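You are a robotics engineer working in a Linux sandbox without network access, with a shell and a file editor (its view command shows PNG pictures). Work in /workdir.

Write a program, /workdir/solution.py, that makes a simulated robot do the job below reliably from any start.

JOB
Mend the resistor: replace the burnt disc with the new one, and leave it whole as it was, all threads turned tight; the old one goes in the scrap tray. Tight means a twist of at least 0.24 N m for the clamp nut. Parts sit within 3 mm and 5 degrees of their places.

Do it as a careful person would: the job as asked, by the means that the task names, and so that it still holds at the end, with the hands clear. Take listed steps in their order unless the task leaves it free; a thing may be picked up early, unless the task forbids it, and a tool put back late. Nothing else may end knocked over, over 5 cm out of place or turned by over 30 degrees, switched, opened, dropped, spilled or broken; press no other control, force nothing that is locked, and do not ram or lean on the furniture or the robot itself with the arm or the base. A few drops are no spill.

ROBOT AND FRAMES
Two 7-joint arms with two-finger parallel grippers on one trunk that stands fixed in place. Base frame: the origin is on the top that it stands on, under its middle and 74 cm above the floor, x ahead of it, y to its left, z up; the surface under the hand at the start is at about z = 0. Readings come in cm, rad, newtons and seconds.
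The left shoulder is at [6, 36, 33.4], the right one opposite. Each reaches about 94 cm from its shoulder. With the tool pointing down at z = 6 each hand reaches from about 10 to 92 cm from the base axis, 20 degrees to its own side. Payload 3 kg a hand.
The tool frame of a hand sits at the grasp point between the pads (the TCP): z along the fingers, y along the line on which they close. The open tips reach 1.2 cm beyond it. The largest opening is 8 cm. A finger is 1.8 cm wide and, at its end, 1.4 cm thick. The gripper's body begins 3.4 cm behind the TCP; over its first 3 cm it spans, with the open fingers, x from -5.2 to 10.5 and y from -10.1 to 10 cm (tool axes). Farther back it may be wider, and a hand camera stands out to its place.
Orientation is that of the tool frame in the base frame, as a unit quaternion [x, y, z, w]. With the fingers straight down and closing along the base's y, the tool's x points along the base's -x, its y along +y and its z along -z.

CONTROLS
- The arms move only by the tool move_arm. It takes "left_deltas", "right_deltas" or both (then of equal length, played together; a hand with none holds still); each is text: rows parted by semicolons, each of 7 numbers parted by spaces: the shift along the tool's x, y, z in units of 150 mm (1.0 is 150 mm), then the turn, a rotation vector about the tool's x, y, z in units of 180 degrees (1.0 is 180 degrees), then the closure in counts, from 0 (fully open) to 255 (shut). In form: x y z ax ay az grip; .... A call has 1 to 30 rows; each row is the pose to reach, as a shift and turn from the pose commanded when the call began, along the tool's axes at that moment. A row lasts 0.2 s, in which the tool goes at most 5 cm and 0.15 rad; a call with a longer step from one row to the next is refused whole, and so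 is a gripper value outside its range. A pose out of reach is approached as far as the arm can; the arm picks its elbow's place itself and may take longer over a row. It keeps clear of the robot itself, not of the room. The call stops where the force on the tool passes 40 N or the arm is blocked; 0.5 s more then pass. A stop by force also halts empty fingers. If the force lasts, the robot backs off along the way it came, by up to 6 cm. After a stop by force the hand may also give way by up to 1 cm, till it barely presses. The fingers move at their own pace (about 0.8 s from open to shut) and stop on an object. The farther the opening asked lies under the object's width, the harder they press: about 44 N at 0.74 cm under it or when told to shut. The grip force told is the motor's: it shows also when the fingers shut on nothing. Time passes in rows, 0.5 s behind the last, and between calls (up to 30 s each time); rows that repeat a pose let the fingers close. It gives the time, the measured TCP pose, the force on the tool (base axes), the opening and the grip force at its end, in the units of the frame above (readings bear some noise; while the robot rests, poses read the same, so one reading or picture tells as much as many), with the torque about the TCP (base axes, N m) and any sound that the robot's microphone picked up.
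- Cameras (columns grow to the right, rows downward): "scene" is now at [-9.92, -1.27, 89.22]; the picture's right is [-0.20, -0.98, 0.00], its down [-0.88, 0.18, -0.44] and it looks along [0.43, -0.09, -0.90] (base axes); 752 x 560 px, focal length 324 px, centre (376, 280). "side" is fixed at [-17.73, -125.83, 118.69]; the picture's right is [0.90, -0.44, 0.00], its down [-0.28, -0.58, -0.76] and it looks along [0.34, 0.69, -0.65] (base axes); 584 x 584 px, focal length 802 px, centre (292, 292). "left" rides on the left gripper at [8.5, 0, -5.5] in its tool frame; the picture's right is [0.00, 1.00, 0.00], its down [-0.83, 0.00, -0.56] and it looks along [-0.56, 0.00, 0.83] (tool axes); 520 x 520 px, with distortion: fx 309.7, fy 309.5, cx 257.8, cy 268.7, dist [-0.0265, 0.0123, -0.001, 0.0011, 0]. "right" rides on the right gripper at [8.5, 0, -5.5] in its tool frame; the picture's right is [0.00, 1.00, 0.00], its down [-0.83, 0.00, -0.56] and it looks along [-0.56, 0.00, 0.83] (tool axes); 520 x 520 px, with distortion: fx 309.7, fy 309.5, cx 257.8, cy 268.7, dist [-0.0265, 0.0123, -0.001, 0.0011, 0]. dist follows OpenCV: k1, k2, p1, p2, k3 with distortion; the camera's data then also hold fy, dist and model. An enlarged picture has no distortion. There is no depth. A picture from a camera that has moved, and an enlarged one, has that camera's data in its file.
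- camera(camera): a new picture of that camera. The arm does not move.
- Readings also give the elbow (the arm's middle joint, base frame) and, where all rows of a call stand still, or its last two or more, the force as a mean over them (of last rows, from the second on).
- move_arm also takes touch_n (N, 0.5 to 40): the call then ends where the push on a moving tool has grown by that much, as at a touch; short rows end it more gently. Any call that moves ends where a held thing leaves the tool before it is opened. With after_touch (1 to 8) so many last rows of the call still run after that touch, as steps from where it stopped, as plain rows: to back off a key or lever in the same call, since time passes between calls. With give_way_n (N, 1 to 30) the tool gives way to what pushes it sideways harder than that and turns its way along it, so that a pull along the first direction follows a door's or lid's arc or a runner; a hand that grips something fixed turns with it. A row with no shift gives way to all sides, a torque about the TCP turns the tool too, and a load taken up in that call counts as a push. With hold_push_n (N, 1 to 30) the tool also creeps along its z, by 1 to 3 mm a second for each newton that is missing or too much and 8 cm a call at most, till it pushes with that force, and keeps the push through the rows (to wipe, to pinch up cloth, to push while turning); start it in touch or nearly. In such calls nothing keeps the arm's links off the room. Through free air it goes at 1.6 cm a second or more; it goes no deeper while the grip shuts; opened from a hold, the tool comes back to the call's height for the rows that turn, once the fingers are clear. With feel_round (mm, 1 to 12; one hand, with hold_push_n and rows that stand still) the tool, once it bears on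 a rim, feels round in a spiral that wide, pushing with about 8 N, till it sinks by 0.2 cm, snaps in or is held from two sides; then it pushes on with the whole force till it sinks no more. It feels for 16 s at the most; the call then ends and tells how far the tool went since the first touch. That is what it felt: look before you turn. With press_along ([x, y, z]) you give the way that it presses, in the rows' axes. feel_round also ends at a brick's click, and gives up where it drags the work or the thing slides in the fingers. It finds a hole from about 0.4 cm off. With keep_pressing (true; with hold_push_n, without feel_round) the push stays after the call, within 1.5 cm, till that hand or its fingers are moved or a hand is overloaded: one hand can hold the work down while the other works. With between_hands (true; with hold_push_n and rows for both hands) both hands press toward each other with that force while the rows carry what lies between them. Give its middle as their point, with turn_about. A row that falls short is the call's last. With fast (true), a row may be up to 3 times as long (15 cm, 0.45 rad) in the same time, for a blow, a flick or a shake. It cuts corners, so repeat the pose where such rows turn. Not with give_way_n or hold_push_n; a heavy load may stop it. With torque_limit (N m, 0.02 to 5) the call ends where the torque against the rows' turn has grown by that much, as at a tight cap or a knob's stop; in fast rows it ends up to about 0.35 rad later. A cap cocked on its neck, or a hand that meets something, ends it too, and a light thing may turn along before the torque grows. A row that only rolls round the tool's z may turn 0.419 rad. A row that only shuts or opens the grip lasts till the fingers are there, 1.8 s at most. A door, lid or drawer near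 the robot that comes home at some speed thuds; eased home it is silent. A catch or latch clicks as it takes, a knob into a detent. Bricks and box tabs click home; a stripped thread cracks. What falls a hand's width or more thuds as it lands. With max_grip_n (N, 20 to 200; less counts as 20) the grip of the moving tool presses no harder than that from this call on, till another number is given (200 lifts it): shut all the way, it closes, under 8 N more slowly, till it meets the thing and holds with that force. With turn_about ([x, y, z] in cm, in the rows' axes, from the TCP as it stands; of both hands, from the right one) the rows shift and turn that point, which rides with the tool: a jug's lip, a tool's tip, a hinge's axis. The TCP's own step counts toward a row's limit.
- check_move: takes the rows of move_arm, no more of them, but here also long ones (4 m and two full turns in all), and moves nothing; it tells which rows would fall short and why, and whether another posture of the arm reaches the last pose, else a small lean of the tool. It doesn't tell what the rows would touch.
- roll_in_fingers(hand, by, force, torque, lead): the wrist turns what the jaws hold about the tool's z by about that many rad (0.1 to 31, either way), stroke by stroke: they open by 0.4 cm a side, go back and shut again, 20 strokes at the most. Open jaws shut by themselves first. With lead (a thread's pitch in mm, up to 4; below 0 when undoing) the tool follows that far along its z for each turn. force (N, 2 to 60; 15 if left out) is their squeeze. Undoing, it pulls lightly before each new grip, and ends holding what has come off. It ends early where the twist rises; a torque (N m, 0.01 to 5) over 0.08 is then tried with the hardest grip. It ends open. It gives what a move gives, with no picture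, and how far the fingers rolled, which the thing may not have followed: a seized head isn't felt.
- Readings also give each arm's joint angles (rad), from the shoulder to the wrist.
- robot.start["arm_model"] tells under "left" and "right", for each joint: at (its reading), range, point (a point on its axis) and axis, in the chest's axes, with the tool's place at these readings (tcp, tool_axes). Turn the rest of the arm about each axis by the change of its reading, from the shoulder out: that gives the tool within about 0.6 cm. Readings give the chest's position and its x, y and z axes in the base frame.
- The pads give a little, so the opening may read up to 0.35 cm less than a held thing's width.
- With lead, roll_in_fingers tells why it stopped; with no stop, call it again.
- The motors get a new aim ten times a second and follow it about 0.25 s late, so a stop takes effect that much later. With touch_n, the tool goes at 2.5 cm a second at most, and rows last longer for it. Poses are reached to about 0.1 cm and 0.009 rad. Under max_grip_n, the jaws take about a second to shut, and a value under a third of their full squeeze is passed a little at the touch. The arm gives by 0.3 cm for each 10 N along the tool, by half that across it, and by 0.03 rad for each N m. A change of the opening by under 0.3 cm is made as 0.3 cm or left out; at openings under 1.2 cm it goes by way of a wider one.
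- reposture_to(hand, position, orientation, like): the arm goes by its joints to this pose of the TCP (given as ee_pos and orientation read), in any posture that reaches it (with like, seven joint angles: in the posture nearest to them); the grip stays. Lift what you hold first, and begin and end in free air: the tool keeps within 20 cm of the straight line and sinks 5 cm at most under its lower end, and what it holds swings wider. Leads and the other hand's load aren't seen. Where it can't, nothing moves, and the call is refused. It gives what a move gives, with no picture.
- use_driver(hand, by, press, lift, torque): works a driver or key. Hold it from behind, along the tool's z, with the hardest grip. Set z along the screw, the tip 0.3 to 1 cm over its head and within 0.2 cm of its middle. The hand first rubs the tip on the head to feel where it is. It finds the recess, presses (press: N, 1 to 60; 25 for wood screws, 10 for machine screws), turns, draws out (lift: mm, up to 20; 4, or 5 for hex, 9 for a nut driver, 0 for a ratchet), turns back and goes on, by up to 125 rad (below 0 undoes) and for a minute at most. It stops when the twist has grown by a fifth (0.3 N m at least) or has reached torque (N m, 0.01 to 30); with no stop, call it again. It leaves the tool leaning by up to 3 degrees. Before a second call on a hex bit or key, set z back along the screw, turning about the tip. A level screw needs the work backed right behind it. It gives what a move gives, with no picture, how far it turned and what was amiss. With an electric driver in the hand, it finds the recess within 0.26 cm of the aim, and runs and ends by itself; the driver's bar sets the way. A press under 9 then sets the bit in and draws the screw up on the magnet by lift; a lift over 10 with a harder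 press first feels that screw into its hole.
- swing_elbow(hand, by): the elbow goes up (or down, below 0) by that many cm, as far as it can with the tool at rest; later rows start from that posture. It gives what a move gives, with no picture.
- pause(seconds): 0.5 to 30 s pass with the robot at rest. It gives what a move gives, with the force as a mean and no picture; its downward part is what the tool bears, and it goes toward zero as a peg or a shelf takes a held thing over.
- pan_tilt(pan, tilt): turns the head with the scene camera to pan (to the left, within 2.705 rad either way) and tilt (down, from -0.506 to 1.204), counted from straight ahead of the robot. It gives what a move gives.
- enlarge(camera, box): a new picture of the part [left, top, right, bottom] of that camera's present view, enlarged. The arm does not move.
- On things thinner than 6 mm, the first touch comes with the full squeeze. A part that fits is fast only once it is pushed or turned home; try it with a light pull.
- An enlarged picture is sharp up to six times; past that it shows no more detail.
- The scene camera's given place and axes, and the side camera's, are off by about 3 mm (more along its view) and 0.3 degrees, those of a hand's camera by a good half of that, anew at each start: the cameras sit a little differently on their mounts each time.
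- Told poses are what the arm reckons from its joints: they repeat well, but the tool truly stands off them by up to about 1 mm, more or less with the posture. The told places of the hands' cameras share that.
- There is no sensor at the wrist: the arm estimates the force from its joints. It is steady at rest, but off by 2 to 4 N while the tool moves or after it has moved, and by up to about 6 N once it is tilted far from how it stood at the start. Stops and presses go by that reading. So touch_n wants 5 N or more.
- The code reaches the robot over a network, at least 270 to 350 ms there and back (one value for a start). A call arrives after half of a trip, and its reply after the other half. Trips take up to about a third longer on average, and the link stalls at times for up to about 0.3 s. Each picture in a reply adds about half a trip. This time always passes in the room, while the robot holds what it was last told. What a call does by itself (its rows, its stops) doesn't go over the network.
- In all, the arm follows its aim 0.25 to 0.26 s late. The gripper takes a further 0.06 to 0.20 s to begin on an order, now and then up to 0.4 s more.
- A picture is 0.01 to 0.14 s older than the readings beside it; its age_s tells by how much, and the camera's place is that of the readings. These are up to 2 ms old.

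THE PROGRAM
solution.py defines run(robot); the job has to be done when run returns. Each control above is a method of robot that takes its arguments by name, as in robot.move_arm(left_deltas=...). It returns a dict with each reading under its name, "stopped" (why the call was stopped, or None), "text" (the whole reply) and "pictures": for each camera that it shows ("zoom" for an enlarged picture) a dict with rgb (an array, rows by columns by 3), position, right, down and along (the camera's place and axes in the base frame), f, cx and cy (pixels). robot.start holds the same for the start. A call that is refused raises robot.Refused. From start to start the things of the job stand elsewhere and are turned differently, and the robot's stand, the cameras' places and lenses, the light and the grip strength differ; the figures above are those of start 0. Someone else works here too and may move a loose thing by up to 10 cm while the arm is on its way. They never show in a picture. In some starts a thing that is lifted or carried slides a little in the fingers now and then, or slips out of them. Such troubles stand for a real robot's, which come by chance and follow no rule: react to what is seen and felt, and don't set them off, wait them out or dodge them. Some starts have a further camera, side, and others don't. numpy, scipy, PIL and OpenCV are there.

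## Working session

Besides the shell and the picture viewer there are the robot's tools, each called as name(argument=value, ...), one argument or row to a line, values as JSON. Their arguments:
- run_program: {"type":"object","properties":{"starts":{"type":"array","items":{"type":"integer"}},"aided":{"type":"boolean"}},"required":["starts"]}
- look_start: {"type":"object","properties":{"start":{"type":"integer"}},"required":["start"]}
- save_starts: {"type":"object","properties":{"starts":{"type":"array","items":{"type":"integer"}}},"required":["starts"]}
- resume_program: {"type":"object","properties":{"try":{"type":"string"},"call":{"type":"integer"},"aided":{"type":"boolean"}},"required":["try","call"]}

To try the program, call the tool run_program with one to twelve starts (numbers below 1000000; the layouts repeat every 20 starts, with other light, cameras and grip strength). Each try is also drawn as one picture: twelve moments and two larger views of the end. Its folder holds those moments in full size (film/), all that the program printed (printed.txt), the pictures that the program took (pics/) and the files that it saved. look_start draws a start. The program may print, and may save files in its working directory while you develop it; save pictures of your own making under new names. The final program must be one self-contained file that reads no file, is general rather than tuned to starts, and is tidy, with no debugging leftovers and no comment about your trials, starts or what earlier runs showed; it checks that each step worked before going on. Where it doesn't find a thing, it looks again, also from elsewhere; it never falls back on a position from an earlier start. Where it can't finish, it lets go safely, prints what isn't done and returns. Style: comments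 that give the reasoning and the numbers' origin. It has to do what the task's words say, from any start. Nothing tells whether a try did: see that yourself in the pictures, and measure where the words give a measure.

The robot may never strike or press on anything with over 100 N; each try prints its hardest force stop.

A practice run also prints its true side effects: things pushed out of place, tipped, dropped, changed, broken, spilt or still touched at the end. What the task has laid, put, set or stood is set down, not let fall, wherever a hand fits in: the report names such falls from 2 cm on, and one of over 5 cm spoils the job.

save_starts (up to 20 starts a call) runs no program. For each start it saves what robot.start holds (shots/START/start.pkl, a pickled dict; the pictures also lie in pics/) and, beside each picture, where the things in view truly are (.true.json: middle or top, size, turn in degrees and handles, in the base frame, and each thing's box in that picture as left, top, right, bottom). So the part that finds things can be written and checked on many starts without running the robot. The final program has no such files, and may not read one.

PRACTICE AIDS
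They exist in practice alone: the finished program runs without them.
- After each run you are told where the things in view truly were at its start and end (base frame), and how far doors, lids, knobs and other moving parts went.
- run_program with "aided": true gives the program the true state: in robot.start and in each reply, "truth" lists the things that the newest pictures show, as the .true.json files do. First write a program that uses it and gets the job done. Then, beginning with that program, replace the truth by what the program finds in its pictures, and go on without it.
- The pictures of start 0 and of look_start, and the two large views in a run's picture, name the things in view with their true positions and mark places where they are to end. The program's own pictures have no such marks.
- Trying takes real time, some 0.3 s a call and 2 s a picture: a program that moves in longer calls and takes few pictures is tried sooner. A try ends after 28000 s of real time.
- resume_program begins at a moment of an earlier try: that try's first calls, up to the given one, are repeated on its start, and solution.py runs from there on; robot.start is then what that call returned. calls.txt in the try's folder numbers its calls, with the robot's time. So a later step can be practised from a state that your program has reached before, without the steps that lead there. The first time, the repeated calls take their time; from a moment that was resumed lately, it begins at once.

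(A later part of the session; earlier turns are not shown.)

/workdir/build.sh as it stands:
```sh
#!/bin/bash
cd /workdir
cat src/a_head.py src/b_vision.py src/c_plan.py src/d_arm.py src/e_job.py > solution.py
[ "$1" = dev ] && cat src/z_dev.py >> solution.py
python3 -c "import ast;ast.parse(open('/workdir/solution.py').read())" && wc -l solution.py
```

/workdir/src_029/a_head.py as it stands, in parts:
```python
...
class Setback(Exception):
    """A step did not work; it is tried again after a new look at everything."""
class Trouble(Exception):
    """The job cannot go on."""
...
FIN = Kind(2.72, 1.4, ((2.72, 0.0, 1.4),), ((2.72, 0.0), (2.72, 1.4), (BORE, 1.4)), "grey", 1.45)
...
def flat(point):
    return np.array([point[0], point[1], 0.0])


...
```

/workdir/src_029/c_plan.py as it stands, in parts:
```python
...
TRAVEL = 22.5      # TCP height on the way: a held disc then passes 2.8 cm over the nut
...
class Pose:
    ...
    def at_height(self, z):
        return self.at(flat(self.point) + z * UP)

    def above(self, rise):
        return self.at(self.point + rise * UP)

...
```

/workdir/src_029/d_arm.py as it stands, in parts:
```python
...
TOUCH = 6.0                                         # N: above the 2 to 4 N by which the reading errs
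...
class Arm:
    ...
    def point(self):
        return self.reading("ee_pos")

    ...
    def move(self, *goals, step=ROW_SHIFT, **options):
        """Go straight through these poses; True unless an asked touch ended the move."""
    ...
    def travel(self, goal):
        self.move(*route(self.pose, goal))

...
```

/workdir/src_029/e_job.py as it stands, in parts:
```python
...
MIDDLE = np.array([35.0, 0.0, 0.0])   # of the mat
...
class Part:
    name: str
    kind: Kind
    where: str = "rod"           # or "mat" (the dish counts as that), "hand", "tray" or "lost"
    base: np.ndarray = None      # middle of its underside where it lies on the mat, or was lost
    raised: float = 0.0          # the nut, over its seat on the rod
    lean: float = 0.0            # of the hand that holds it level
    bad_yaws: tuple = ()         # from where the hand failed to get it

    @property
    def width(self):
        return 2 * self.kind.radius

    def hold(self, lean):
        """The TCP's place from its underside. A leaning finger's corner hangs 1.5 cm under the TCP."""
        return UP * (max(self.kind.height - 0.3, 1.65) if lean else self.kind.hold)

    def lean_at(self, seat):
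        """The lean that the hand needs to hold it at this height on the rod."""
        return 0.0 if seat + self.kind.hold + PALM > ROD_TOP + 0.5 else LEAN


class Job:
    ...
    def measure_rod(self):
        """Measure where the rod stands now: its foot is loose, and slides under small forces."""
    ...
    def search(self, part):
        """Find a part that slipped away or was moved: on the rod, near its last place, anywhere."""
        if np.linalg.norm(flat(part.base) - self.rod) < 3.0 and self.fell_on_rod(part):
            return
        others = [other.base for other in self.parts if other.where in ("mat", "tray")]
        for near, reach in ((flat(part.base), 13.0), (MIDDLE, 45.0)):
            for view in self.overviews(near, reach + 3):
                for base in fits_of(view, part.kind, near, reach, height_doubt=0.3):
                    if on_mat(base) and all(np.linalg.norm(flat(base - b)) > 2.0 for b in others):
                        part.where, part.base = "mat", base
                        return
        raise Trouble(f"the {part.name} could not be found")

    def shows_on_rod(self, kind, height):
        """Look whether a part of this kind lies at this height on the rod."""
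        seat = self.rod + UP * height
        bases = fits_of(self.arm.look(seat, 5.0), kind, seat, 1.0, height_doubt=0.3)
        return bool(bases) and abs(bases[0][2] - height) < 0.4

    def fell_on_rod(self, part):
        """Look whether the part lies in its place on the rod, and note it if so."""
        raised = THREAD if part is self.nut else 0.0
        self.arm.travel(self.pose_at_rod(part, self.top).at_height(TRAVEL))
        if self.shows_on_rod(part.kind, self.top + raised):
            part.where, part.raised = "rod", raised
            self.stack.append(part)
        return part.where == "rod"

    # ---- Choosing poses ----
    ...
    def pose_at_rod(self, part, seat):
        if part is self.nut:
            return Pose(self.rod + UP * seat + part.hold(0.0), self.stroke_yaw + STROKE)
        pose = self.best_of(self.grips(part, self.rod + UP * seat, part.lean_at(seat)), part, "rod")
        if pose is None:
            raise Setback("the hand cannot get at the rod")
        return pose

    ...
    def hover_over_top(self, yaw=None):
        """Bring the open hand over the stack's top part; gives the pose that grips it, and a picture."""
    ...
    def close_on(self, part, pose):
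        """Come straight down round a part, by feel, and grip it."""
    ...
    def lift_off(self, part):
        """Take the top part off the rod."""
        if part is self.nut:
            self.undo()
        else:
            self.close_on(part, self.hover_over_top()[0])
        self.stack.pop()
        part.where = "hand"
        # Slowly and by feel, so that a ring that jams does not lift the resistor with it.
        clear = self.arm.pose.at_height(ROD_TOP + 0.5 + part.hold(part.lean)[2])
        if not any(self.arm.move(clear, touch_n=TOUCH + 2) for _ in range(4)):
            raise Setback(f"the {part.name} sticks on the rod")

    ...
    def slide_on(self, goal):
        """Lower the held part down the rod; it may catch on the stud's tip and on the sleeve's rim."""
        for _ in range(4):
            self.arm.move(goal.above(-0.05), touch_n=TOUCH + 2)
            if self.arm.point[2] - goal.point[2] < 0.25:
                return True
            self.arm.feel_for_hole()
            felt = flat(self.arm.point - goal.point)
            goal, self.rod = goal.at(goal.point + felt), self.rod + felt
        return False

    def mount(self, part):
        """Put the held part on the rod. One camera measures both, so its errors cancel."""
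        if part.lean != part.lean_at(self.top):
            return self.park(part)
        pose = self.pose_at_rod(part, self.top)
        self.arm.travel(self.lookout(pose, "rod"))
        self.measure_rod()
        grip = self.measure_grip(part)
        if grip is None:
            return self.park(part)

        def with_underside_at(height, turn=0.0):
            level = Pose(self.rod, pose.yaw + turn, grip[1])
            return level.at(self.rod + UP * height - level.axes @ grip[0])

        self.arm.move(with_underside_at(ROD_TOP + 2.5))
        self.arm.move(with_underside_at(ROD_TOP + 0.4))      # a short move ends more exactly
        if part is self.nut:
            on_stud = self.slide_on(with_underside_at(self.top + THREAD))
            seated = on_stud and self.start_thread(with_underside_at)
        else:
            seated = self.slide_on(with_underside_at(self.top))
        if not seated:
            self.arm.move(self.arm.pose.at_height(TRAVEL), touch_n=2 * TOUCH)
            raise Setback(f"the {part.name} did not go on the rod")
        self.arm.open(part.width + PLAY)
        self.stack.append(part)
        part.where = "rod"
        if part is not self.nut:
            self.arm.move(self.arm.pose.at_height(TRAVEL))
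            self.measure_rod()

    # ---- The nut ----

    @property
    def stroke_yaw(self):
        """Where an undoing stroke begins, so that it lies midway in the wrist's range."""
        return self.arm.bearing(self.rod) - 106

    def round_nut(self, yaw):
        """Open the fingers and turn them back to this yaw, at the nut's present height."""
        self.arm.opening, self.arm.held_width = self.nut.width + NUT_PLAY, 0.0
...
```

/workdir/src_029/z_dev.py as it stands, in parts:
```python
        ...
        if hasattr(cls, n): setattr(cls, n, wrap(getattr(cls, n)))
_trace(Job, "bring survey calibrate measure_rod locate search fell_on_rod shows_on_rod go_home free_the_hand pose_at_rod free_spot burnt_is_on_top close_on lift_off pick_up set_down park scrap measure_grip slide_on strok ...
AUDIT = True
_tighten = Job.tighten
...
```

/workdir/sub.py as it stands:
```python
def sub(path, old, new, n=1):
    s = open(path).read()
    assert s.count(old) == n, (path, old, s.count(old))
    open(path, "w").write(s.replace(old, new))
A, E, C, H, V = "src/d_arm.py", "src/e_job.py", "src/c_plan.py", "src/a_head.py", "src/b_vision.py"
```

```bash
cd /workdir && python3 - <<'EOF'
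from sub import *
# (a) deeper grip on a fin
sub(E, '''        else:
            self.close_on(part, self.hover_over_top()[0])
        self.stack.pop()''', '''        else:
            # A fin overhangs the disc under it, so the pads can take in the whole height of its rim.
            pose, _ = self.hover_over_top()
            self.close_on(part, pose.above(-0.4 if part.kind is FIN else 0.0))
        self.stack.pop()''')
# (b) support by touch
sub(E, '''        """Lower the held part down the rod; it may catch on the stud's tip and on the sleeve's rim."""
        for _ in range(4):
            self.arm.move(goal.above(-0.05), touch_n=TOUCH + 2)
            if self.arm.point[2]''', '''        """Lower the held part down the rod; True once it is felt to lie in its place.

        On the way it may catch on the stud's tip and on the sleeve's rim.
        """
        for _ in range(4):
            if (self.arm.move(goal.above(-0.05), touch_n=TOUCH + 2)
                    and self.arm.move(goal.above(-0.8), step=0.2, touch_n=TOUCH)):
                return False      # nothing bears it
            if self.arm.point[2]''')
sub(E, '''        if part is not self.nut:
            self.arm.move(self.arm.pose.at_height(TRAVEL))
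            self.measure_rod()
''', '''        if part is not self.nut:
            self.check_top()

    def check_top(self):
        """Rise, and see that the part last put on lies on the stack."""
        self.arm.move(self.arm.pose.at_height(TRAVEL))
        try:
            self.measure_rod()
        except Setback:
            part = self.stack.pop()
            part.where, part.base = "lost", self.rod
            raise
''')
# (c) search
sub(E, '''        if np.linalg.norm(flat(part.base) - self.rod) < 3.0 and self.fell_on_rod(part):
            return
        others = [other.base for other in self.parts if other.where in ("mat", "tray")]
        for near, reach in ((flat(part.base), 13.0), (MIDDLE, 45.0)):
            for view''', '''        others = [other.base for other in self.parts if other.where in ("mat", "tray")]
        for near, reach in ((flat(part.base), 13.0), (MIDDLE, 45.0)):
            if np.linalg.norm(near - self.rod) < reach and self.fell_on_rod(part):
                return
            for view''')
sub(E, '''        raise Trouble(f"the {part.name} could not be found")

    def shows''', '''        raise Setback(f"the {part.name} could not be found")

    def shows''')
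sub(E, '''        self.arm.travel(self.pose_at_rod(part, self.top).at_height(TRAVEL))
        if self.shows_on_rod(part.kind, self.top + raised):
            part.where, part.raised = "rod", raised
            self.stack.append(part)
        return part.where == "rod"
''', '''        pose = self.pose_at_rod(part, self.top)
        self.arm.travel(pose.at_height(TRAVEL))
        if self.shows_on_rod(part.kind, self.top + raised):
            part.where, part.raised = "rod", raised
            self.stack.append(part)
        else:
            part.bad_yaws += (pose.yaw,)      # the next look is from another side
        return part.where == "rod"
''')
sub(E, "# from where the hand failed to get it", "# from where the hand failed to get it or to see it")
EOF
sed -i 's/^AUDIT = True/AUDIT = False/' src/z_dev.py; sed -i 's/ start_thread tighten"/ start_thread tighten check_top"/' src/z_dev.py; ./build.sh dev
```

```text
1377 solution.py
```

run_program(
  starts=[17,18,20,23,25,26],
  aided=true,
)

```text
start 17: the program ran to its end; ended at 548 s after 305 calls; force stops 0; side effects: none; picture: runs/030_start17/film.png
truly, at the start (base frame, cm): blue disc middle [31.0, -5.5, 6.1], turned -90.0 degrees; cooling fin middle [31.0, -5.5, 7.9], turned -90.0 degrees; new disc middle [27.3, 23.6, 1.5], turned -3.0 degrees; cooling fin middle [31.0, -5.5, 11.5], turned -90.0 degrees; blue disc middle [31.0, -5.5, 13.3], turned -90.0 degrees; brass pressure plate middle [31.0, -5.5, 15.0], turned -90.0 degrees; clamp nut middle [31.0, -5.5, 16.5], turned -90.0 degrees; burnt disc middle [31.0, -5.5, 9.7], turned -90.0 degrees; pulse scrap top [33.0, -34.5, 0.4], turned -90.0 degrees; leaflet middle [54.1, -11.7, 13.3], turned -90.0 degrees; scrap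 tray middle [33.0, -34.5, 1.5], turned -90.0 degrees; resistor foot middle [31.0, -5.5, 8.5], turned -90.0 degrees
truly, at the end (base frame, cm): blue disc middle [31.1, -5.4, 6.1], turned -91.0 degrees; cooling fin middle [31.1, -5.4, 7.9], turned -92.0 degrees; new disc middle [31.1, -5.5, 9.7], turned -5.0 degrees; cooling fin middle [31.1, -5.5, 11.5], turned -6.0 degrees; blue disc middle [31.1, -5.4, 13.3], turned -76.0 degrees; brass pressure plate middle [31.2, -5.4, 15.0], turned 49.0 degrees; clamp nut middle [31.1, -5.5, 16.5], turned -148.0 degrees; burnt disc middle [32.0, -35.6, 1.5], turned -103.0 degrees; pulse scrap top [33.0, -34.5, 0.4], turned -90.0 degrees
#183 t=323 Setback: the pressure plate is not where it was.
#305 t=548 The resistor is mended, and the burnt disc is in the scrap tray.
#305 t=548 end

start 18: the program ran to its end; ended at 538 s after 296 calls; force stops 0; side effects: none; picture: runs/030_start18/film.png
truly, at the start (base frame, cm): blue disc middle [31.0, -0.5, 6.1], turned -90.0 degrees; cooling fin middle [31.0, -0.5, 7.9], turned -90.0 degrees; new disc middle [23.8, 30.2, 1.5], turned 32.0 degrees; cooling fin middle [31.0, -0.5, 11.5], turned -90.0 degrees; blue disc middle [31.0, -0.5, 13.3], turned -90.0 degrees; brass pressure plate middle [31.0, -0.5, 15.0], turned -90.0 degrees; clamp nut middle [31.0, -0.5, 16.5], turned -90.0 degrees; burnt disc middle [31.0, -0.5, 9.7], turned -90.0 degrees; pulse scrap top [33.0, -29.5, 0.4], turned -90.0 degrees; leaflet middle [56.8, 3.8, 13.3], turned -93.0 degrees; scrap tray middle [33.0, -29.5, 1.5], turned -90.0 degrees
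truly, at the end (base frame, cm): blue disc middle [31.1, -0.5, 6.1], turned -90.0 degrees; cooling fin middle [31.1, -0.5, 7.9], turned -90.0 degrees; new disc middle [31.0, -0.6, 9.7], turned 31.0 degrees; cooling fin middle [31.1, -0.5, 11.5], turned 1.0 degrees; blue disc middle [31.1, -0.6, 13.3], turned -90.0 degrees; brass pressure plate middle [31.1, -0.5, 15.0], turned -73.0 degrees; clamp nut middle [31.1, -0.5, 16.5], turned 165.0 degrees; burnt disc middle [33.0, -29.3, 1.5], turned 165.0 degrees; pulse scrap top [33.0, -29.5, 0.4], turned -90.0 degrees
#296 t=538 The resistor is mended, and the burnt disc is in the scrap tray.
#296 t=538 end

start 20: the program ran to its end; ended at 564 s after 301 calls; force stops 0; side effects: none; picture: runs/030_start20/film.png
truly, at the start (base frame, cm): blue disc middle [31.0, -5.5, 6.1], turned -90.0 degrees; cooling fin middle [31.0, -5.5, 7.9], turned -90.0 degrees; new disc middle [33.5, 28.3, 1.5], turned 18.0 degrees; cooling fin middle [31.0, -5.5, 11.5], turned -90.0 degrees; blue disc middle [31.0, -5.5, 13.3], turned -90.0 degrees; brass pressure plate middle [31.0, -5.5, 15.0], turned -90.0 degrees; clamp nut middle [31.0, -5.5, 16.5], turned -90.0 degrees; burnt disc middle [31.0, -5.5, 9.7], turned -90.0 degrees; pulse scrap top [33.0, -34.5, 0.4], turned -90.0 degrees; leaflet middle [58.9, -15.3, 13.3], turned -86.0 degrees; scrap tray middle [33.0, -34.5, 1.5], turned -90.0 degrees
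truly, at the end (base frame, cm): blue disc middle [30.8, -5.6, 6.1], turned -89.0 degrees; cooling fin middle [30.8, -5.6, 7.9], turned -89.0 degrees; new disc middle [30.7, -5.6, 9.7], turned 17.0 degrees; cooling fin middle [30.7, -5.6, 11.5], turned -94.0 degrees; blue disc middle [30.8, -5.6, 13.3], turned -88.0 degrees; brass pressure plate middle [30.8, -5.5, 15.0], turned 167.0 degrees; clamp nut middle [30.7, -5.6, 16.5], turned 97.0 degrees; burnt disc middle [33.0, -34.6, 1.5], turned -167.0 degrees; pulse scrap top [33.0, -34.5, 0.4], turned -90.0 degrees
#133 t=264 Setback: the new disc is not where it was.
#301 t=564 The resistor is mended, and the burnt disc is in the scrap tray.
#301 t=564 end

start 23: the program ran to its end; ended at 550 s after 290 calls; force stops 0; side effects: none; picture: runs/030_start23/film.png
truly, at the start (base frame, cm): blue disc middle [31.0, -5.5, 6.1], turned -90.0 degrees; cooling fin middle [31.0, -5.5, 7.9], turned -90.0 degrees; new disc middle [22.0, 13.3, 1.5], turned -30.0 degrees; cooling fin middle [31.0, -5.5, 11.5], turned -90.0 degrees; blue disc middle [31.0, -5.5, 13.3], turned -90.0 degrees; brass pressure plate middle [31.0, -5.5, 15.0], turned -90.0 degrees; clamp nut middle [31.0, -5.5, 16.5], turned -90.0 degrees; burnt disc middle [31.0, -5.5, 9.7], turned -90.0 degrees; pulse scrap top [33.0, -34.5, 0.4], turned -90.0 degrees; leaflet middle [56.2, -4.7, 13.3], turned -94.0 degrees; scrap tray middle [33.0, -34.5, 1.5], turned -90.0 degrees; resistor foot middle [31.0, -5.5, 8.5], turned -90.0 degrees
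truly, at the end (base frame, cm): blue disc middle [31.0, -5.5, 6.1], turned -91.0 degrees; cooling fin middle [31.0, -5.5, 7.9], turned -91.0 degrees; new disc middle [31.0, -5.5, 9.7], turned -60.0 degrees; cooling fin middle [31.0, -5.5, 11.5], turned -1.0 degrees; blue disc middle [31.0, -5.5, 13.3], turned -90.0 degrees; brass pressure plate middle [31.0, -5.5, 15.0], turned -91.0 degrees; clamp nut middle [31.0, -5.5, 16.5], turned -11.0 degrees; burnt disc middle [33.0, -34.5, 1.5], turned -149.0 degrees; pulse scrap top [33.0, -34.5, 0.4], turned -90.0 degrees
#107 t=216 Setback: the arm fell short of a pose.
#290 t=550 The resistor is mended, and the burnt disc is in the scrap tray.
#290 t=550 end

start 25: the program ran to its end; ended at 501 s after 274 calls; force stops 0; side effects: none; picture: runs/030_start25/film.png
truly, at the start (base frame, cm): blue disc middle [31.0, -0.5, 6.1], turned -90.0 degrees; cooling fin middle [31.0, -0.5, 7.9], turned -90.0 degrees; new disc middle [27.9, 29.7, 1.5], turned 11.0 degrees; cooling fin middle [31.0, -0.5, 11.5], turned -90.0 degrees; blue disc middle [31.0, -0.5, 13.3], turned -90.0 degrees; brass pressure plate middle [31.0, -0.5, 15.0], turned -90.0 degrees; clamp nut middle [31.0, -0.5, 16.5], turned -90.0 degrees; burnt disc middle [31.0, -0.5, 9.7], turned -90.0 degrees; pulse scrap top [33.0, -29.5, 0.4], turned -90.0 degrees; leaflet middle [57.2, -1.4, 13.3], turned -79.0 degrees; scrap tray middle [33.0, -29.5, 1.5], turned -90.0 degrees
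truly, at the end (base frame, cm): blue disc middle [31.0, -0.5, 6.1], turned -90.0 degrees; cooling fin middle [31.0, -0.5, 7.9], turned -90.0 degrees; new disc middle [31.1, -0.5, 9.7], turned 12.0 degrees; cooling fin middle [31.0, -0.4, 11.5], turned -136.0 degrees; blue disc middle [31.0, -0.4, 13.3], turned -92.0 degrees; brass pressure plate middle [31.1, -0.5, 15.0], turned -79.0 degrees; clamp nut middle [31.0, -0.5, 16.5], turned 153.0 degrees; burnt disc middle [33.0, -29.5, 1.5], turned -165.0 degrees; pulse scrap top [33.0, -29.5, 0.4], turned -90.0 degrees
#274 t=501 The resistor is mended, and the burnt disc is in the scrap tray.
#274 t=501 end

start 26: the program ran to its end; ended at 561 s after 307 calls; force stops 0; side effects: none; picture: runs/030_start26/film.png
truly, at the start (base frame, cm): blue disc middle [31.0, 4.5, 6.1], turned -90.0 degrees; cooling fin middle [31.0, 4.5, 7.9], turned -90.0 degrees; new disc middle [42.2, 25.6, 1.5], turned 34.0 degrees; cooling fin middle [31.0, 4.5, 11.5], turned -90.0 degrees; blue disc middle [31.0, 4.5, 13.3], turned -90.0 degrees; brass pressure plate middle [31.0, 4.5, 15.0], turned -90.0 degrees; clamp nut middle [31.0, 4.5, 16.5], turned -90.0 degrees; burnt disc middle [31.0, 4.5, 9.7], turned -90.0 degrees; pulse scrap top [33.0, -24.5, 0.4], turned -90.0 degrees; spares dish middle [42.2, 25.6, 0.8], turned -56.0 degrees; leaflet middle [55.5, -7.3, 13.3], turned -97.0 degrees; resistor foot middle [31.0, 4.5, 8.5], turned -90.0 degrees
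truly, at the end (base frame, cm): blue disc middle [31.0, 4.5, 6.1], turned -91.0 degrees; cooling fin middle [31.0, 4.5, 7.9], turned -91.0 degrees; new disc middle [31.0, 4.5, 9.7], turned 49.0 degrees; cooling fin middle [31.0, 4.6, 11.5], turned -91.0 degrees; blue disc middle [30.9, 4.5, 13.3], turned 13.0 degrees; brass pressure plate middle [31.0, 4.5, 15.0], turned -91.0 degrees; clamp nut middle [31.0, 4.5, 16.5], turned -119.0 degrees; burnt disc middle [31.6, -23.6, 1.5], turned -90.0 degrees; pulse scrap top [33.0, -24.5, 0.4], turned -90.0 degrees
#307 t=560 The resistor is mended, and the burnt disc is in the scrap tray.
#307 t=560 end
```

```bash
cd /workdir && for r in 17 18 20 23 25 26; do echo == $r; ./tl.sh 030_start$r 14 | cut -c1-200 | tail -14; done; cat tl.sh tr.sh
```

```text
== 17
        T; -91.0 t0; 177.0 t0
stroke(158.35327998239802, False)
  #275 500.0 {'8 rows', 'torque_limit': 0.5} p[31.09, -5.52, 17.36] F[-0.5, 0.7, 1.3] Tz -0.18 w3.3  
        T; -91.0 t0; 19.0 t0
stroke(140.0, True)
  #280 514.6 {'30 rows', 'hold_push_n': 15.0, 'torque_limit': 0.35} p[31.12, -5.51, 17.26] F[-1.0, 1.7, -0.8] Tz -0.21 w3.18 stopped in row 29 (right hand): TORQUE
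        T; -91.0 t0; -113.0 t0
stroke(12.0)
        T; -91.0 t0; -124.0 t0
        T; -91.0 t0; -125.0 t0
stroke(12.0)
        T; -91.0 t0; -136.0 t0
stroke(12.0)
        T; -91.0 t0; -148.0 t0
== 18
stroke(147.13678427186187, False)
        T; -89.0 t0; 109.0 t0
  #260 476.3 {'8 rows', 'torque_limit': 0.5} p[31.06, -0.55, 17.25] F[3.8, 6.8, 2.1] Tz 0.01 w3.26  
        T; -90.0 t0; -39.0 t0
stroke(140.0, True)
  #265 491.5 {'30 rows', 'hold_push_n': 15.0, 'torque_limit': 0.35} p[31.02, -0.57, 17.26] F[0.1, 2.4, 1.6] Tz -0.14 w3.3 stopped in row 30 (right hand): TORQUE
        T; -90.0 t0; -172.0 t0
stroke(12.0)
        T; -90.0 t0; 177.0 t0
stroke(12.0)
        T; -90.0 t0; 169.0 t0
stroke(12.0)
stroke(12.0)
        T; -90.0 t0; 165.0 t0
== 20
        T; -88.0 t0; -95.0 t0
stroke(140.0, True)
        T; -88.0 t0; -94.0 t0
  #269 512.4 {'30 rows', 'hold_push_n': 15.0, 'torque_limit': 0.35} p[30.87, -5.64, 17.29] F[3.4, 1.7, 3.0] Tz 0.0 w3.19 stopped in row 28 (right hand): TORQUE
        T; -88.0 t0; 143.0 t0
stroke(12.0)
        T; -89.0 t0; 131.0 t0
stroke(12.0)
        T; -89.0 t0; 120.0 t0
        T; -89.0 t0; 119.0 t0
stroke(12.0)
        T; -89.0 t0; 108.0 t0
stroke(12.0)
        T; -89.0 t0; 97.0 t0
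== 23
        T; -90.0 t0; 167.0 t0
stroke(140.0, True)
  #259 502.6 {'30 rows', 'hold_push_n': 15.0, 'torque_limit': 0.35} p[31.11, -5.55, 17.29] F[0.7, 1.2, -0.5] Tz 0.02 w3.24 stopped in row 14 (right hand): TORQUE
        T; -90.0 t0; 122.0 t0
stroke(12.0)
        T; -90.0 t0; 110.0 t0
stroke(140.0, True)
  #271 523.3 {'30 rows', 'hold_push_n': 15.0, 'torque_limit': 0.35} p[31.04, -5.53, 17.25] F[-0.5, 1.9, -0.7] Tz -0.25 w3.19 stopped in row 24 (right hand): TORQUE
        T; -90.0 t0; 11.0 t0
stroke(12.0)
        T; -90.0 t0; 0.0 t0
stroke(12.0)
        T; -90.0 t0; -10.0 t0
        T; -91.0 t0; -11.0 t0
== 25
        T; -90.0 t0; 93.0 t0
stroke(147.47317070447372, False)
  #250 457.2 {'8 rows', 'torque_limit': 0.5} p[30.98, -0.56, 17.32] F[1.6, -3.9, 1.7] Tz -0.14 w3.18  
        T; -90.0 t0; -55.0 t0
stroke(140.0, True)
        T; -90.0 t0; -54.0 t0
  #255 472.2 {'30 rows', 'hold_push_n': 15.0, 'torque_limit': 0.35} p[31.02, -0.5, 17.19] F[-1.1, 0.1, 3.1] Tz -0.28 w3.18 stopped in row 30 (right hand): TORQUE
        T; -90.0 t0; 175.0 t0
stroke(12.0)
        T; -90.0 t0; 165.0 t0
        T; -90.0 t0; 164.0 t0
stroke(12.0)
        T; -90.0 t0; 154.0 t0
        T; -90.0 t0; 153.0 t0
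== 26
stroke(288.0, False)
  #278 505.5 {'14 rows', 'torque_limit': 0.5} p[30.95, 4.54, 17.33] F[-1.0, 1.1, -3.6] Tz 0.12 w3.28  
        T; -90.0 t0; 159.0 t0
stroke(123.51170098974413, False)
  #283 516.5 {'7 rows', 'torque_limit': 0.5} p[30.98, 4.5, 17.28] F[-1.9, -1.1, -0.4] Tz 0.24 w3.28  
        T; -90.0 t0; 35.0 t0
stroke(140.0, True)
  #288 529.7 {'30 rows', 'hold_push_n': 15.0, 'torque_limit': 0.35} p[31.08, 4.46, 17.15] F[-1.2, -9.1, 16.2] Tz 0.48 w3.2  
        T; -90.0 t0; -96.0 t0
stroke(12.0)
        T; -90.0 t0; -107.0 t0
stroke(12.0)
        T; -90.0 t0; -118.0 t0
        T; -91.0 t0; -119.0 t0
#!/bin/bash
# tighten log: tl.sh run nlines
awk '/^tighten/,/^PRINT audit/' runs/$1/log.txt | sed -E "s/'right_deltas': //; s/move_arm //; s/ j\[[^]]*\]//; s/the torque grew.*/TORQUE/" | awk '/^     truth/{n=split(substr($0,11),a,";"); s=""; for(i=1;i<=n;i++) if (a[i] ~ /clamp nut|6.1\]/) {split(a[i],b,"]"); s=s ";" b[2]}; if (s!="" && s!=last) print "        T" s; last=s; next} {print}' | grep -E "torque_limit|  T;|^stroke|AUDIT|9 rows'}|audit" | cut -c1-220 | tail -${2:-14}
#!/bin/bash
# usage: tr.sh run fromcall tocall regex-of-things
awk "/#$2 /,/#$3 /" runs/$1*/log.txt | sed -E "s/'right_deltas': //; s/move_arm //; s/ the force on the tool changed.*/ TOUCH/; s/array//g; s/np.float64//g; s/ j\[[^]]*\]/${J:+&}/" | awk -v pat="$4" '/^     truth/{n=split(substr($0,11),a,";"); s=""; for(i=1;i<=n;i++) if (pat!="" && a[i] ~ pat) s=s ";" a[i]; if (s!="" && s!=last) print "        T" s; last=s; next} {print}' | cut -c1-${W:-210}
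```

View /workdir/runs/030_start17/film.png

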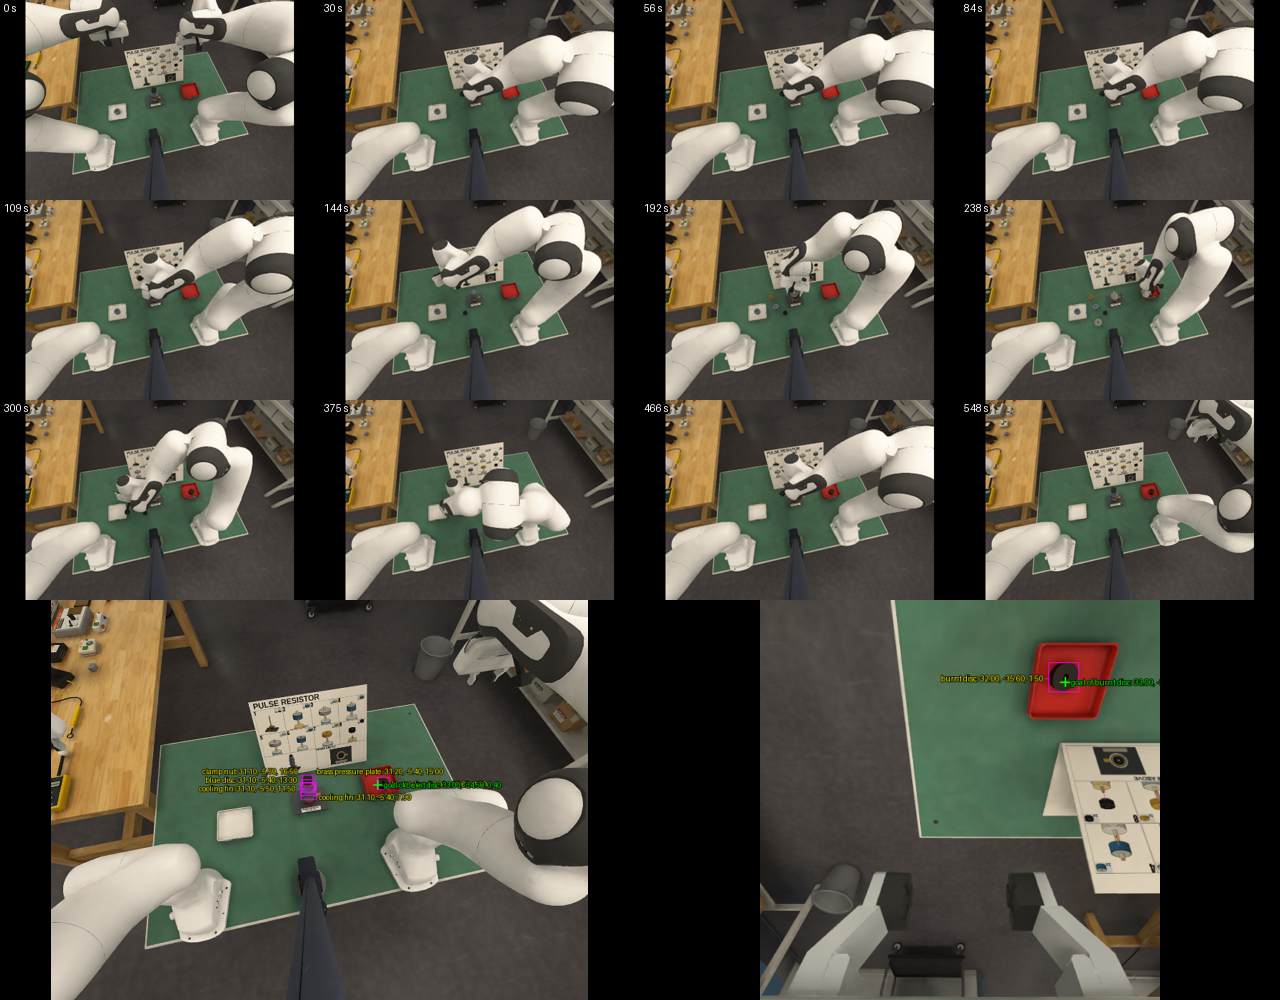

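```bash
cd /workdir && for r in 17 18 20 23 25 26; do echo == $r; awk '/^tighten/,/^PRINT The res/' runs/030_start$r/log.txt | grep -E "^stroke|stroke ->|comes_tight ->" | tr '\n' ' ' | sed -E 's/([0-9]\.[0-9]{2})[0-9]+/\1/g; s/ +/ /g'; echo; done; ./tr.sh 030_start23 100 118 "fin|burnt" | cut -c1-200; J=1 ./tr.sh 030_start23 104 108 "zzz"
```

```text
== 17
stroke(288.0, False) stroke -> 0.04 stroke(288.0, False) stroke -> -0.14 stroke(288.0, False) stroke -> 0.06 stroke(288.0, False) stroke -> -0.01 stroke(288.0, False) stroke -> -0.06 stroke(288.0, False) stroke -> -0.12 stroke(158.35, False) stroke -> -0.03 stroke(140.0, True) stroke(12.0) stroke -> 0.38 stroke(12.0) stroke -> 0.45 stroke(12.0) stroke -> 0.61 comes_tight -> True 
== 18
stroke(288.0, False) stroke -> 0.08 stroke(288.0, False) stroke -> 0.00 stroke(288.0, False) stroke -> 0.01 stroke(288.0, False) stroke -> -0.07 stroke(288.0, False) stroke -> 0.0 stroke(288.0, False) stroke -> 0.11 stroke(12.0) stroke -> -0.16 comes_tight -> False stroke(147.13, False) stroke -> 0.04 stroke(140.0, True) stroke(12.0) stroke -> 0.39 stroke(12.0) stroke -> 0.38 stroke(12.0) stroke -> 0.16 stroke(12.0) stroke -> 0.33 comes_tight -> True 
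== 20
stroke(288.0, False) stroke -> 0.12 stroke(12.0) stroke -> -0.01 comes_tight -> False stroke(288.0, False) stroke -> -0.02 stroke(288.0, False) stroke -> -0.03 stroke(288.0, False) stroke -> 0.04 stroke(288.0, False) stroke -> 0.04 stroke(288.0, False) stroke -> 0.02 stroke(146.78, False) stroke -> -0.05 stroke(140.0, True) stroke(12.0) stroke -> 0.28 stroke(12.0) stroke -> 0.27 stroke(12.0) stroke -> 0.27 stroke(12.0) stroke -> 0.54 comes_tight -> True 
== 23
stroke(288.0, False) stroke -> 0.1 stroke(288.0, False) stroke -> 0.02 stroke(288.0, False) stroke -> -0.04 stroke(288.0, False) stroke -> 0.04 stroke(288.0, False) stroke -> -0.01 stroke(288.0, False) stroke -> 0.03 stroke(159.20, False) stroke -> 0.0 stroke(140.0, True) stroke(12.0) stroke -> 0.0 comes_tight -> False stroke(140.0, True) stroke(12.0) stroke -> 0.44 stroke(12.0) stroke -> 0.82 comes_tight -> True 
== 25
stroke(288.0, False) stroke -> 0.00 stroke(288.0, False) stroke -> 0.14 stroke(12.0) stroke -> 0.04 comes_tight -> False stroke(288.0, False) stroke -> 0.05 stroke(288.0, False) stroke -> -0.04 stroke(288.0, False) stroke -> -0.03 stroke(288.0, False) stroke -> -0.13 stroke(147.47, False) stroke -> 0.07 stroke(140.0, True) stroke(12.0) stroke -> 0.38 stroke(12.0) stroke -> 0.54 comes_tight -> True 
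== 26
stroke(288.0, False) stroke -> -0.01 stroke(288.0, False) stroke -> -0.13 stroke(288.0, False) stroke -> 0.19 stroke(12.0) stroke -> 0.03 comes_tight -> False stroke(288.0, False) stroke -> 0.11 stroke(12.0) stroke -> 0.01 comes_tight -> False stroke(288.0, False) stroke -> 0.13 stroke(12.0) stroke -> -0.04 comes_tight -> False stroke(288.0, False) stroke -> -0.01 stroke(123.51, False) stroke -> 0.07 stroke(140.0, True) stroke -> 0.29 stroke(12.0) stroke -> 0.41 stroke(12.0) stroke -> 0.52 comes_tight -> True 
  #100 199.2 {'3 rows', 'touch_n': 6.0} p[31.09, -5.57, 12.06] F[-0.6, 1.5, 0.1] Tz 0.04 w6.83  
        T; cooling fin [31.0, -5.5, 7.9] -90.0 t0; cooling fin [31.0, -5.5, 11.5] -90.0 t0; burnt disc [31.0, -5.5, 9.7] -90.0 t0
  #101 201.1 {'1 rows'} p[31.09, -5.58, 12.06] F[-0.6, 1.5, 0.1] Tz 0.04 w5.31  
  #102 204.8 {'2 rows', 'touch_n': 8.0} p[31.04, -5.64, 19.23] F[-0.7, 1.6, -2.1] Tz 0.02 w5.31  
        T; cooling fin [31.0, -5.5, 7.9] -90.0 t0; cooling fin [30.9, -5.5, 18.7] -90.0 t0; burnt disc [31.0, -5.5, 9.7] -90.0 t0
park(upper fin)
free_spot(upper fin)
  #103 check_move {'21 rows'} right hand would fall short: row 9, 10, 11, 12, 13, 14, 15, 16, 17, 18 (row 9: the arm would meet the robot's body; short by 0.7 cm and 0.105 rad; ano
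  #104 check_move {'21 rows'} right hand would fall short: row 9, 10, 11 (row 9: the arm would meet the robot's body; short by 2.9 cm and 0.384 rad; another posture of the arm reac
        T; cooling fin [31.0, -5.5, 7.9] -90.0 t0; cooling fin [30.9, -5.5, 18.6] -90.0 t0; burnt disc [31.0, -5.5, 9.7] -90.0 t0
  #105 check_move {'21 rows'} every row is in reach
   free_spot -> Pose(point=([19.01, -2.55,  1.65]), yaw=(154.60664562086026), lean=37.0)
  #106 213.3 {'23 rows'} p[14.2, -0.07, 22.42] F[2.1, 0.3, -0.8] Tz -0.19 w5.31  
        T; cooling fin [31.0, -5.5, 7.9] -90.0 t0; cooling fin [14.3, -0.1, 21.8] 75.0 t0; burnt disc [31.0, -5.5, 9.7] -90.0 t0
  #107 215.5 {'6 rows'} p[12.71, 0.46, 15.43] F[3.3, 1.0, -1.6] Tz -0.21 w5.31  
        T; cooling fin [31.0, -5.5, 7.9] -90.0 t0; cooling fin [12.8, 0.4, 14.9] 90.0 t0; burnt disc [31.0, -5.5, 9.7] -90.0 t0
PRINT Setback: the arm fell short of a pose.
free_the_hand()
survey()
go_home()
  #108 check_move {'11 rows'} every row is in reach
        T; cooling fin [31.0, -5.5, 7.9] -90.0 t0; cooling fin [12.8, 0.4, 14.8] 90.0 t0; burnt disc [31.0, -5.5, 9.7] -90.0 t0
  #109 221.4 {'23 rows'} p[35.96, -54.07, 43.99] F[-0.2, 1.0, -2.5] Tz -0.12 w5.31  
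        T; cooling fin [31.0, -5.5, 7.9] -90.0 t0; cooling fin [35.8, -54.1, 43.4] -64.0 t0; burnt disc [31.0, -5.5, 9.7] -90.0 t0
  #110 222.4 {'1 rows'} p[35.92, -53.99, 43.96] F[-0.2, 1.2, -2.3] Tz -0.13 w5.31  
        T; cooling fin [31.0, -5.5, 7.9] -90.0 t0; cooling fin [35.8, -54.0, 43.4] -64.0 t0; burnt disc [31.0, -5.5, 9.7] -90.0 t0
  #111 226.6 reposture_to {'hand': 'right', 'position': [36.0, -54.0, 44.0], 'like': [0.077, -0.468, 0.134, 2.555, 0.07, 1.054, 0.164], 'orientation': [0.0, 0.9483236552061992, 0.0, -0.317304656405092
        T; cooling fin [31.0, -5.5, 7.9] -90.0 t0; cooling fin [35.9, -54.0, 43.4] -64.0 t0; burnt disc [31.0, -5.5, 9.7] -90.0 t0
  #112 enlarge {'camera': 'scene', 'box': [160, 112, 578, 423]} 
    Solid(centre=([31. , -5.5,  0. ]), yaw=(0.0), size=(10.0, 13.0, 1.0), radius=0.0, hollow=False) Solid(centre=([ 33.3, -34.8,   0. ]), yaw=(-2.0), size=(12.0, 13.0, 3.0), radius=0.0, hollow=True) S
#112 t=227
bring(upper fin, mat)
park(upper fin)
free_spot(upper fin)
  #113 check_move {'21 rows'} every row is in reach
   free_spot -> Pose(point=([16.01, -2.55,  1.65]), yaw=(64.60664562086026), lean=37.0)
  #114 233.8 {'20 rows'} p[18.86, 3.84, 8.94] F[1.4, 0.3, -1.0] Tz -0.15 w5.31  
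        T; cooling fin [31.0, -5.5, 7.9] -90.0 t0; cooling fin [18.8, 3.7, 8.4] 0.0 t0; burnt disc [31.0, -5.5, 9.7] -90.0 t0
  #115 enlarge {'camera': 'right', 'box': [168, 140, 342, 314]} 
        T; cooling fin [31.0, -5.5, 7.9] -90.0 t0; cooling fin [18.9, 3.8, 8.3] 0.0 t0; burnt disc [31.0, -5.5, 9.7] -90.0 t0
set_down(upper fin, Pose(point=([16.01, -2.55,  1.65]), yaw=(64.60664562086026), lean=37.0))
  #116 235.9 {'3 rows'} p[16.05, -2.47, 5.17] F[1.3, -0.3, -1.8] Tz -0.23 w5.31  
        T; cooling fin [31.0, -5.5, 7.9] -90.0 t0; cooling fin [16.0, -2.6, 4.6] 0.0 t0; burnt disc [31.0, -5.5, 9.7] -90.0 t0
  #117 237.8 {'1 rows', 'touch_n': 6.0} p[16.02, -2.58, 2.4] F[1.8, -0.3, -0.2] Tz -0.33 w5.31  
        T; cooling fin [31.0, -5.5, 7.9] -90.0 t0; cooling fin [16.0, -2.7, 1.8] 0.0 t0; burnt disc [31.0, -5.5, 9.7] -90.0 t0
  #118 240.1 {'8 rows', 'touch_n': 6.0} p[16.06, -2.57, 1.51] F[2.9, -0.2, 0.2] Tz -0.48 w5.31 stopped in row 7 (right hand): TOUCH
  #104 check_move {'21 rows'} right hand would fall short: row 9, 10, 11 (row 9: the arm would meet the robot's body; short by 2.9 cm and 0.384 rad; another posture of the arm reac
  #105 check_move {'21 rows'} every row is in reach
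   free_spot -> Pose(point=([19.01, -2.55,  1.65]), yaw=(154.60664562086026), lean=37.0)
  #106 213.3 {'23 rows'} p[14.2, -0.07, 22.42] F[2.1, 0.3, -0.8] Tz -0.19 w5.31 j[ 2.4  -0.18 -0.81  2.5  -0.61  1.31 -0.49]  
  #107 215.5 {'6 rows'} p[12.71, 0.46, 15.43] F[3.3, 1.0, -1.6] Tz -0.21 w5.31 j[ 2.44 -0.01 -0.83  2.61 -0.7   1.   -0.57]  
PRINT Setback: the arm fell short of a pose.
free_the_hand()
survey()
go_home()
  #108 check_move {'11 rows'} every row is in reach
```

```bash
cd /workdir && ./tr.sh 030_start17 178 196 "plate" | cut -c1-200; echo; ./tr.sh 030_start20 128 146 "new disc" | cut -c1-200; grep -c "^stroke" runs/030_start*/log.txt; grep -E "^#[0-9]+ t=" runs/030_start26/log.txt | tr '\n' ' '
```

```text
  #178 317.7 {'1 rows'} p[31.12, -5.45, 14.37] F[-0.6, -1.0, 0.5] Tz 0.02 w5.76  
        T; brass pressure plate [37.2, 12.5, 0.6] 45.0 t0
check_top()
  #179 318.9 {'2 rows'} p[31.07, -5.51, 22.46] F[0.0, -0.1, 0.7] Tz 0.02 w5.76  
measure_rod()
  #180 enlarge {'camera': 'right', 'box': [167, 156, 351, 340]} 
     fits [([31.17, -5.46, -0.0], (0.88)), ([30.477, -4.884, -0.001], (0.43))]
     refine [31.116, -5.506, -0.0] [0.0, 0.0, 1.0] 0.83
   rod [31.116, -5.506, 0.0]
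#180 t=319
bring(pressure plate, rod)
pick_up(pressure plate, 0.0)
  #181 check_move {'21 rows'} every row is in reach
  #182 322.6 {'10 rows'} p[37.25, 12.55, 8.49] F[0.2, 0.2, 0.8] Tz 0.08 w5.37  
        T; brass pressure plate [37.3, 12.5, 0.6] 45.0 t0
locate(pressure plate)
  #183 enlarge {'camera': 'right', 'box': [169, 171, 345, 348]} 
        T; brass pressure plate [43.9, 14.8, 0.6] 42.0 t0
     fits [([38.732, 13.751, 0.007], (0.17)), ([38.624, 13.788, 0.246], (0.14))]
PRINT Setback: the pressure plate is not where it was.
free_the_hand()
  #184 324.2 {'1 rows'} p[37.23, 12.52, 8.46] F[0.2, 0.0, 0.4] Tz 0.03 w6.87  
survey()
go_home()
  #185 check_move {'11 rows'} every row is in reach
  #186 329.5 {'21 rows'} p[36.11, -54.06, 43.97] F[0.1, -0.1, -0.5] Tz -0.03 w6.87  
  #187 331.2 reposture_to {'hand': 'right', 'position': [36.0, -54.0, 44.0], 'like': [0.016, -0.426, 0.068, 2.498, 0.031, 1.068, 0.063], 'orientation': [0.0, 1.0, 0.0, 6.123233995736766e-17]} p[35.99,
  #188 enlarge {'camera': 'scene', 'box': [115, 106, 564, 441]} 
    Solid(centre=([31.5, -5.8,  0. ]), yaw=(1.0), size=(10.0, 13.0, 1.0), radius=0.0, hollow=False) Solid(centre=([ 33.8, -36.1,   0. ]), yaw=(-87.0), size=(12.0, 13.0, 3.0), radius=0.0, hollow=True) 
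#188 t=331
bring(pressure plate, rod)
search(pressure plate)
go_home()
  #189 check_move {'11 rows'} every row is in reach
  #190 334.5 {'3 rows'} p[36.0, -53.98, 43.97] F[0.0, -0.2, 0.2] Tz 0.06 w6.87  
  #191 335.5 reposture_to {'hand': 'right', 'position': [36.0, -54.0, 44.0], 'like': [0.016, -0.426, 0.068, 2.498, 0.031, 1.068, 0.063], 'orientation': [0.0, 1.0, 0.0, 6.123233995736766e-17]} p[36.0, 
  #192 enlarge {'camera': 'scene', 'box': [220, 219, 370, 331]} 
     fits [([44.106, 14.573, 0.102], (0.98)), ([43.948, 14.527, 0.361], (0.98))]
   -> mat [44.11 14.57  0.1 ]
pick_up(pressure plate, 0.0)
  #193 check_move {'21 rows'} every row is in reach
  #194 342.2 {'22 rows'} p[44.29, 14.57, 8.82] F[-1.8, -0.2, 0.9] Tz -0.07 w5.37  
locate(pressure plate)
  #195 enlarge {'camera': 'right', 'box': [183, 267, 342, 426]} 
     fits [([43.887, 14.792, 0.117], (0.99)), ([43.887, 14.8, 0.077], (0.98))]
   -> mat [43.89 14.79  0.  ]
close_on(pressure plate, Pose(point=([43.89, 14.79,  1.65]), yaw=(79.52350766483349), lean=37.0))
  #196 343.7 {'1 rows'} p[43.92, 14.76, 8.84] F[-0.5, -0.4, -0.3] Tz -0.23 w5.37  

  #128 256.8 {'2 rows'} p[32.94, -34.74, 9.65] F[1.3, -0.9, 1.5] Tz -0.04 w5.81  
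        T; new disc [33.5, 28.3, 1.5] 18.0 t0
locate(burnt disc)
  #129 enlarge {'camera': 'right', 'box': [176, 246, 343, 413]} 
     fits [([33.041, -34.58, 0.322], (0.96)), ([33.028, -34.594, 0.431], (0.95))]
   -> tray [ 33.04 -34.58   0.4 ]
#129 t=257
bring(new disc, rod)
pick_up(new disc, 37.0)
  #130 check_move {'21 rows'} right hand would fall short: row 21 (row 21: the arm is stretched; short by 2.0 cm and 0.0 rad; no clear posture reaches the last pose from here; it d
  #131 check_move {'21 rows'} every row is in reach
  #132 263.5 {'21 rows'} p[33.59, 28.51, 9.18] F[0.3, 0.0, 0.8] Tz -0.11 w5.81  
locate(new disc)
  #133 enlarge {'camera': 'right', 'box': [173, 265, 344, 436]} 
     fits [([33.462, 28.353, 0.419], (1.0)), ([33.449, 28.353, 0.479], (1.0))]
PRINT Setback: the new disc is not where it was.
free_the_hand()
  #134 266.1 {'1 rows'} p[33.47, 28.5, 9.15] F[1.2, -0.7, 0.2] Tz -0.18 w6.8  
survey()
go_home()
  #135 check_move {'11 rows'} every row is in reach
  #136 271.9 {'23 rows'} p[36.02, -54.0, 43.96] F[1.1, 0.8, 0.0] Tz 0.13 w6.8  
  #137 273.0 reposture_to {'hand': 'right', 'position': [36.0, -54.0, 44.0], 'like': [-0.01, -0.293, -0.023, 2.224, -0.005, 1.211, -0.028], 'orientation': [0.0, 1.0, 0.0, 6.123233995736766e-17]} p[35.
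  #138 enlarge {'camera': 'scene', 'box': [135, 131, 553, 442]} 
    Solid(centre=([31.5, -5.5,  0. ]), yaw=(4.0), size=(10.0, 13.0, 1.0), radius=0.0, hollow=False) Solid(centre=([ 34. , -34.5,   0. ]), yaw=(2.0), size=(12.0, 13.0, 3.0), radius=0.0, hollow=True) So
#138 t=273
bring(new disc, rod)
search(new disc)
go_home()
  #139 check_move {'11 rows'} every row is in reach
  #140 276.5 {'3 rows'} p[36.02, -54.01, 44.04] F[1.8, 0.3, 0.8] Tz 0.15 w6.8  
  #141 277.6 reposture_to {'hand': 'right', 'position': [36.0, -54.0, 44.0], 'like': [-0.01, -0.293, -0.023, 2.224, -0.005, 1.211, -0.028], 'orientation': [0.0, 1.0, 0.0, 6.123233995736766e-17]} p[36.
  #142 enlarge {'camera': 'scene', 'box': [178, 253, 322, 361]} 
     fits [([33.465, 28.409, 0.532], (0.81)), ([33.562, 28.478, 0.333], (0.8))]
   -> mat [33.47 28.41  0.53]
pick_up(new disc, 37.0)
  #143 check_move {'21 rows'} every row is in reach
  #144 284.4 {'23 rows'} p[33.33, 28.54, 9.58] F[0.6, 1.4, 0.9] Tz 0.06 w5.81  
locate(new disc)
  #145 enlarge {'camera': 'right', 'box': [172, 266, 339, 434]} 
     fits [([33.46, 28.328, 0.381], (1.0)), ([33.454, 28.328, 0.407], (1.0))]
   -> mat [33.46 28.33  0.4 ]
close_on(new disc, Pose(point=([33.46, 28.33,  2.3 ]), yaw=(4.820794618842939), lean=37.0))
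  #146 286.0 {'1 rows'} p[33.51, 28.25, 9.57] F[-2.3, 0.6, 1.1] Tz -0.02 w5.81  
runs/030_start17/log.txt:11
runs/030_start18/log.txt:13
runs/030_start20/log.txt:13
runs/030_start23/log.txt:12
runs/030_start25/log.txt:11
runs/030_start26/log.txt:13
#12 t=25 #59 t=131 #78 t=161 #95 t=194 #133 t=235 #149 t=265 #165 t=294 #182 t=321 #199 t=346 #215 t=369 
```

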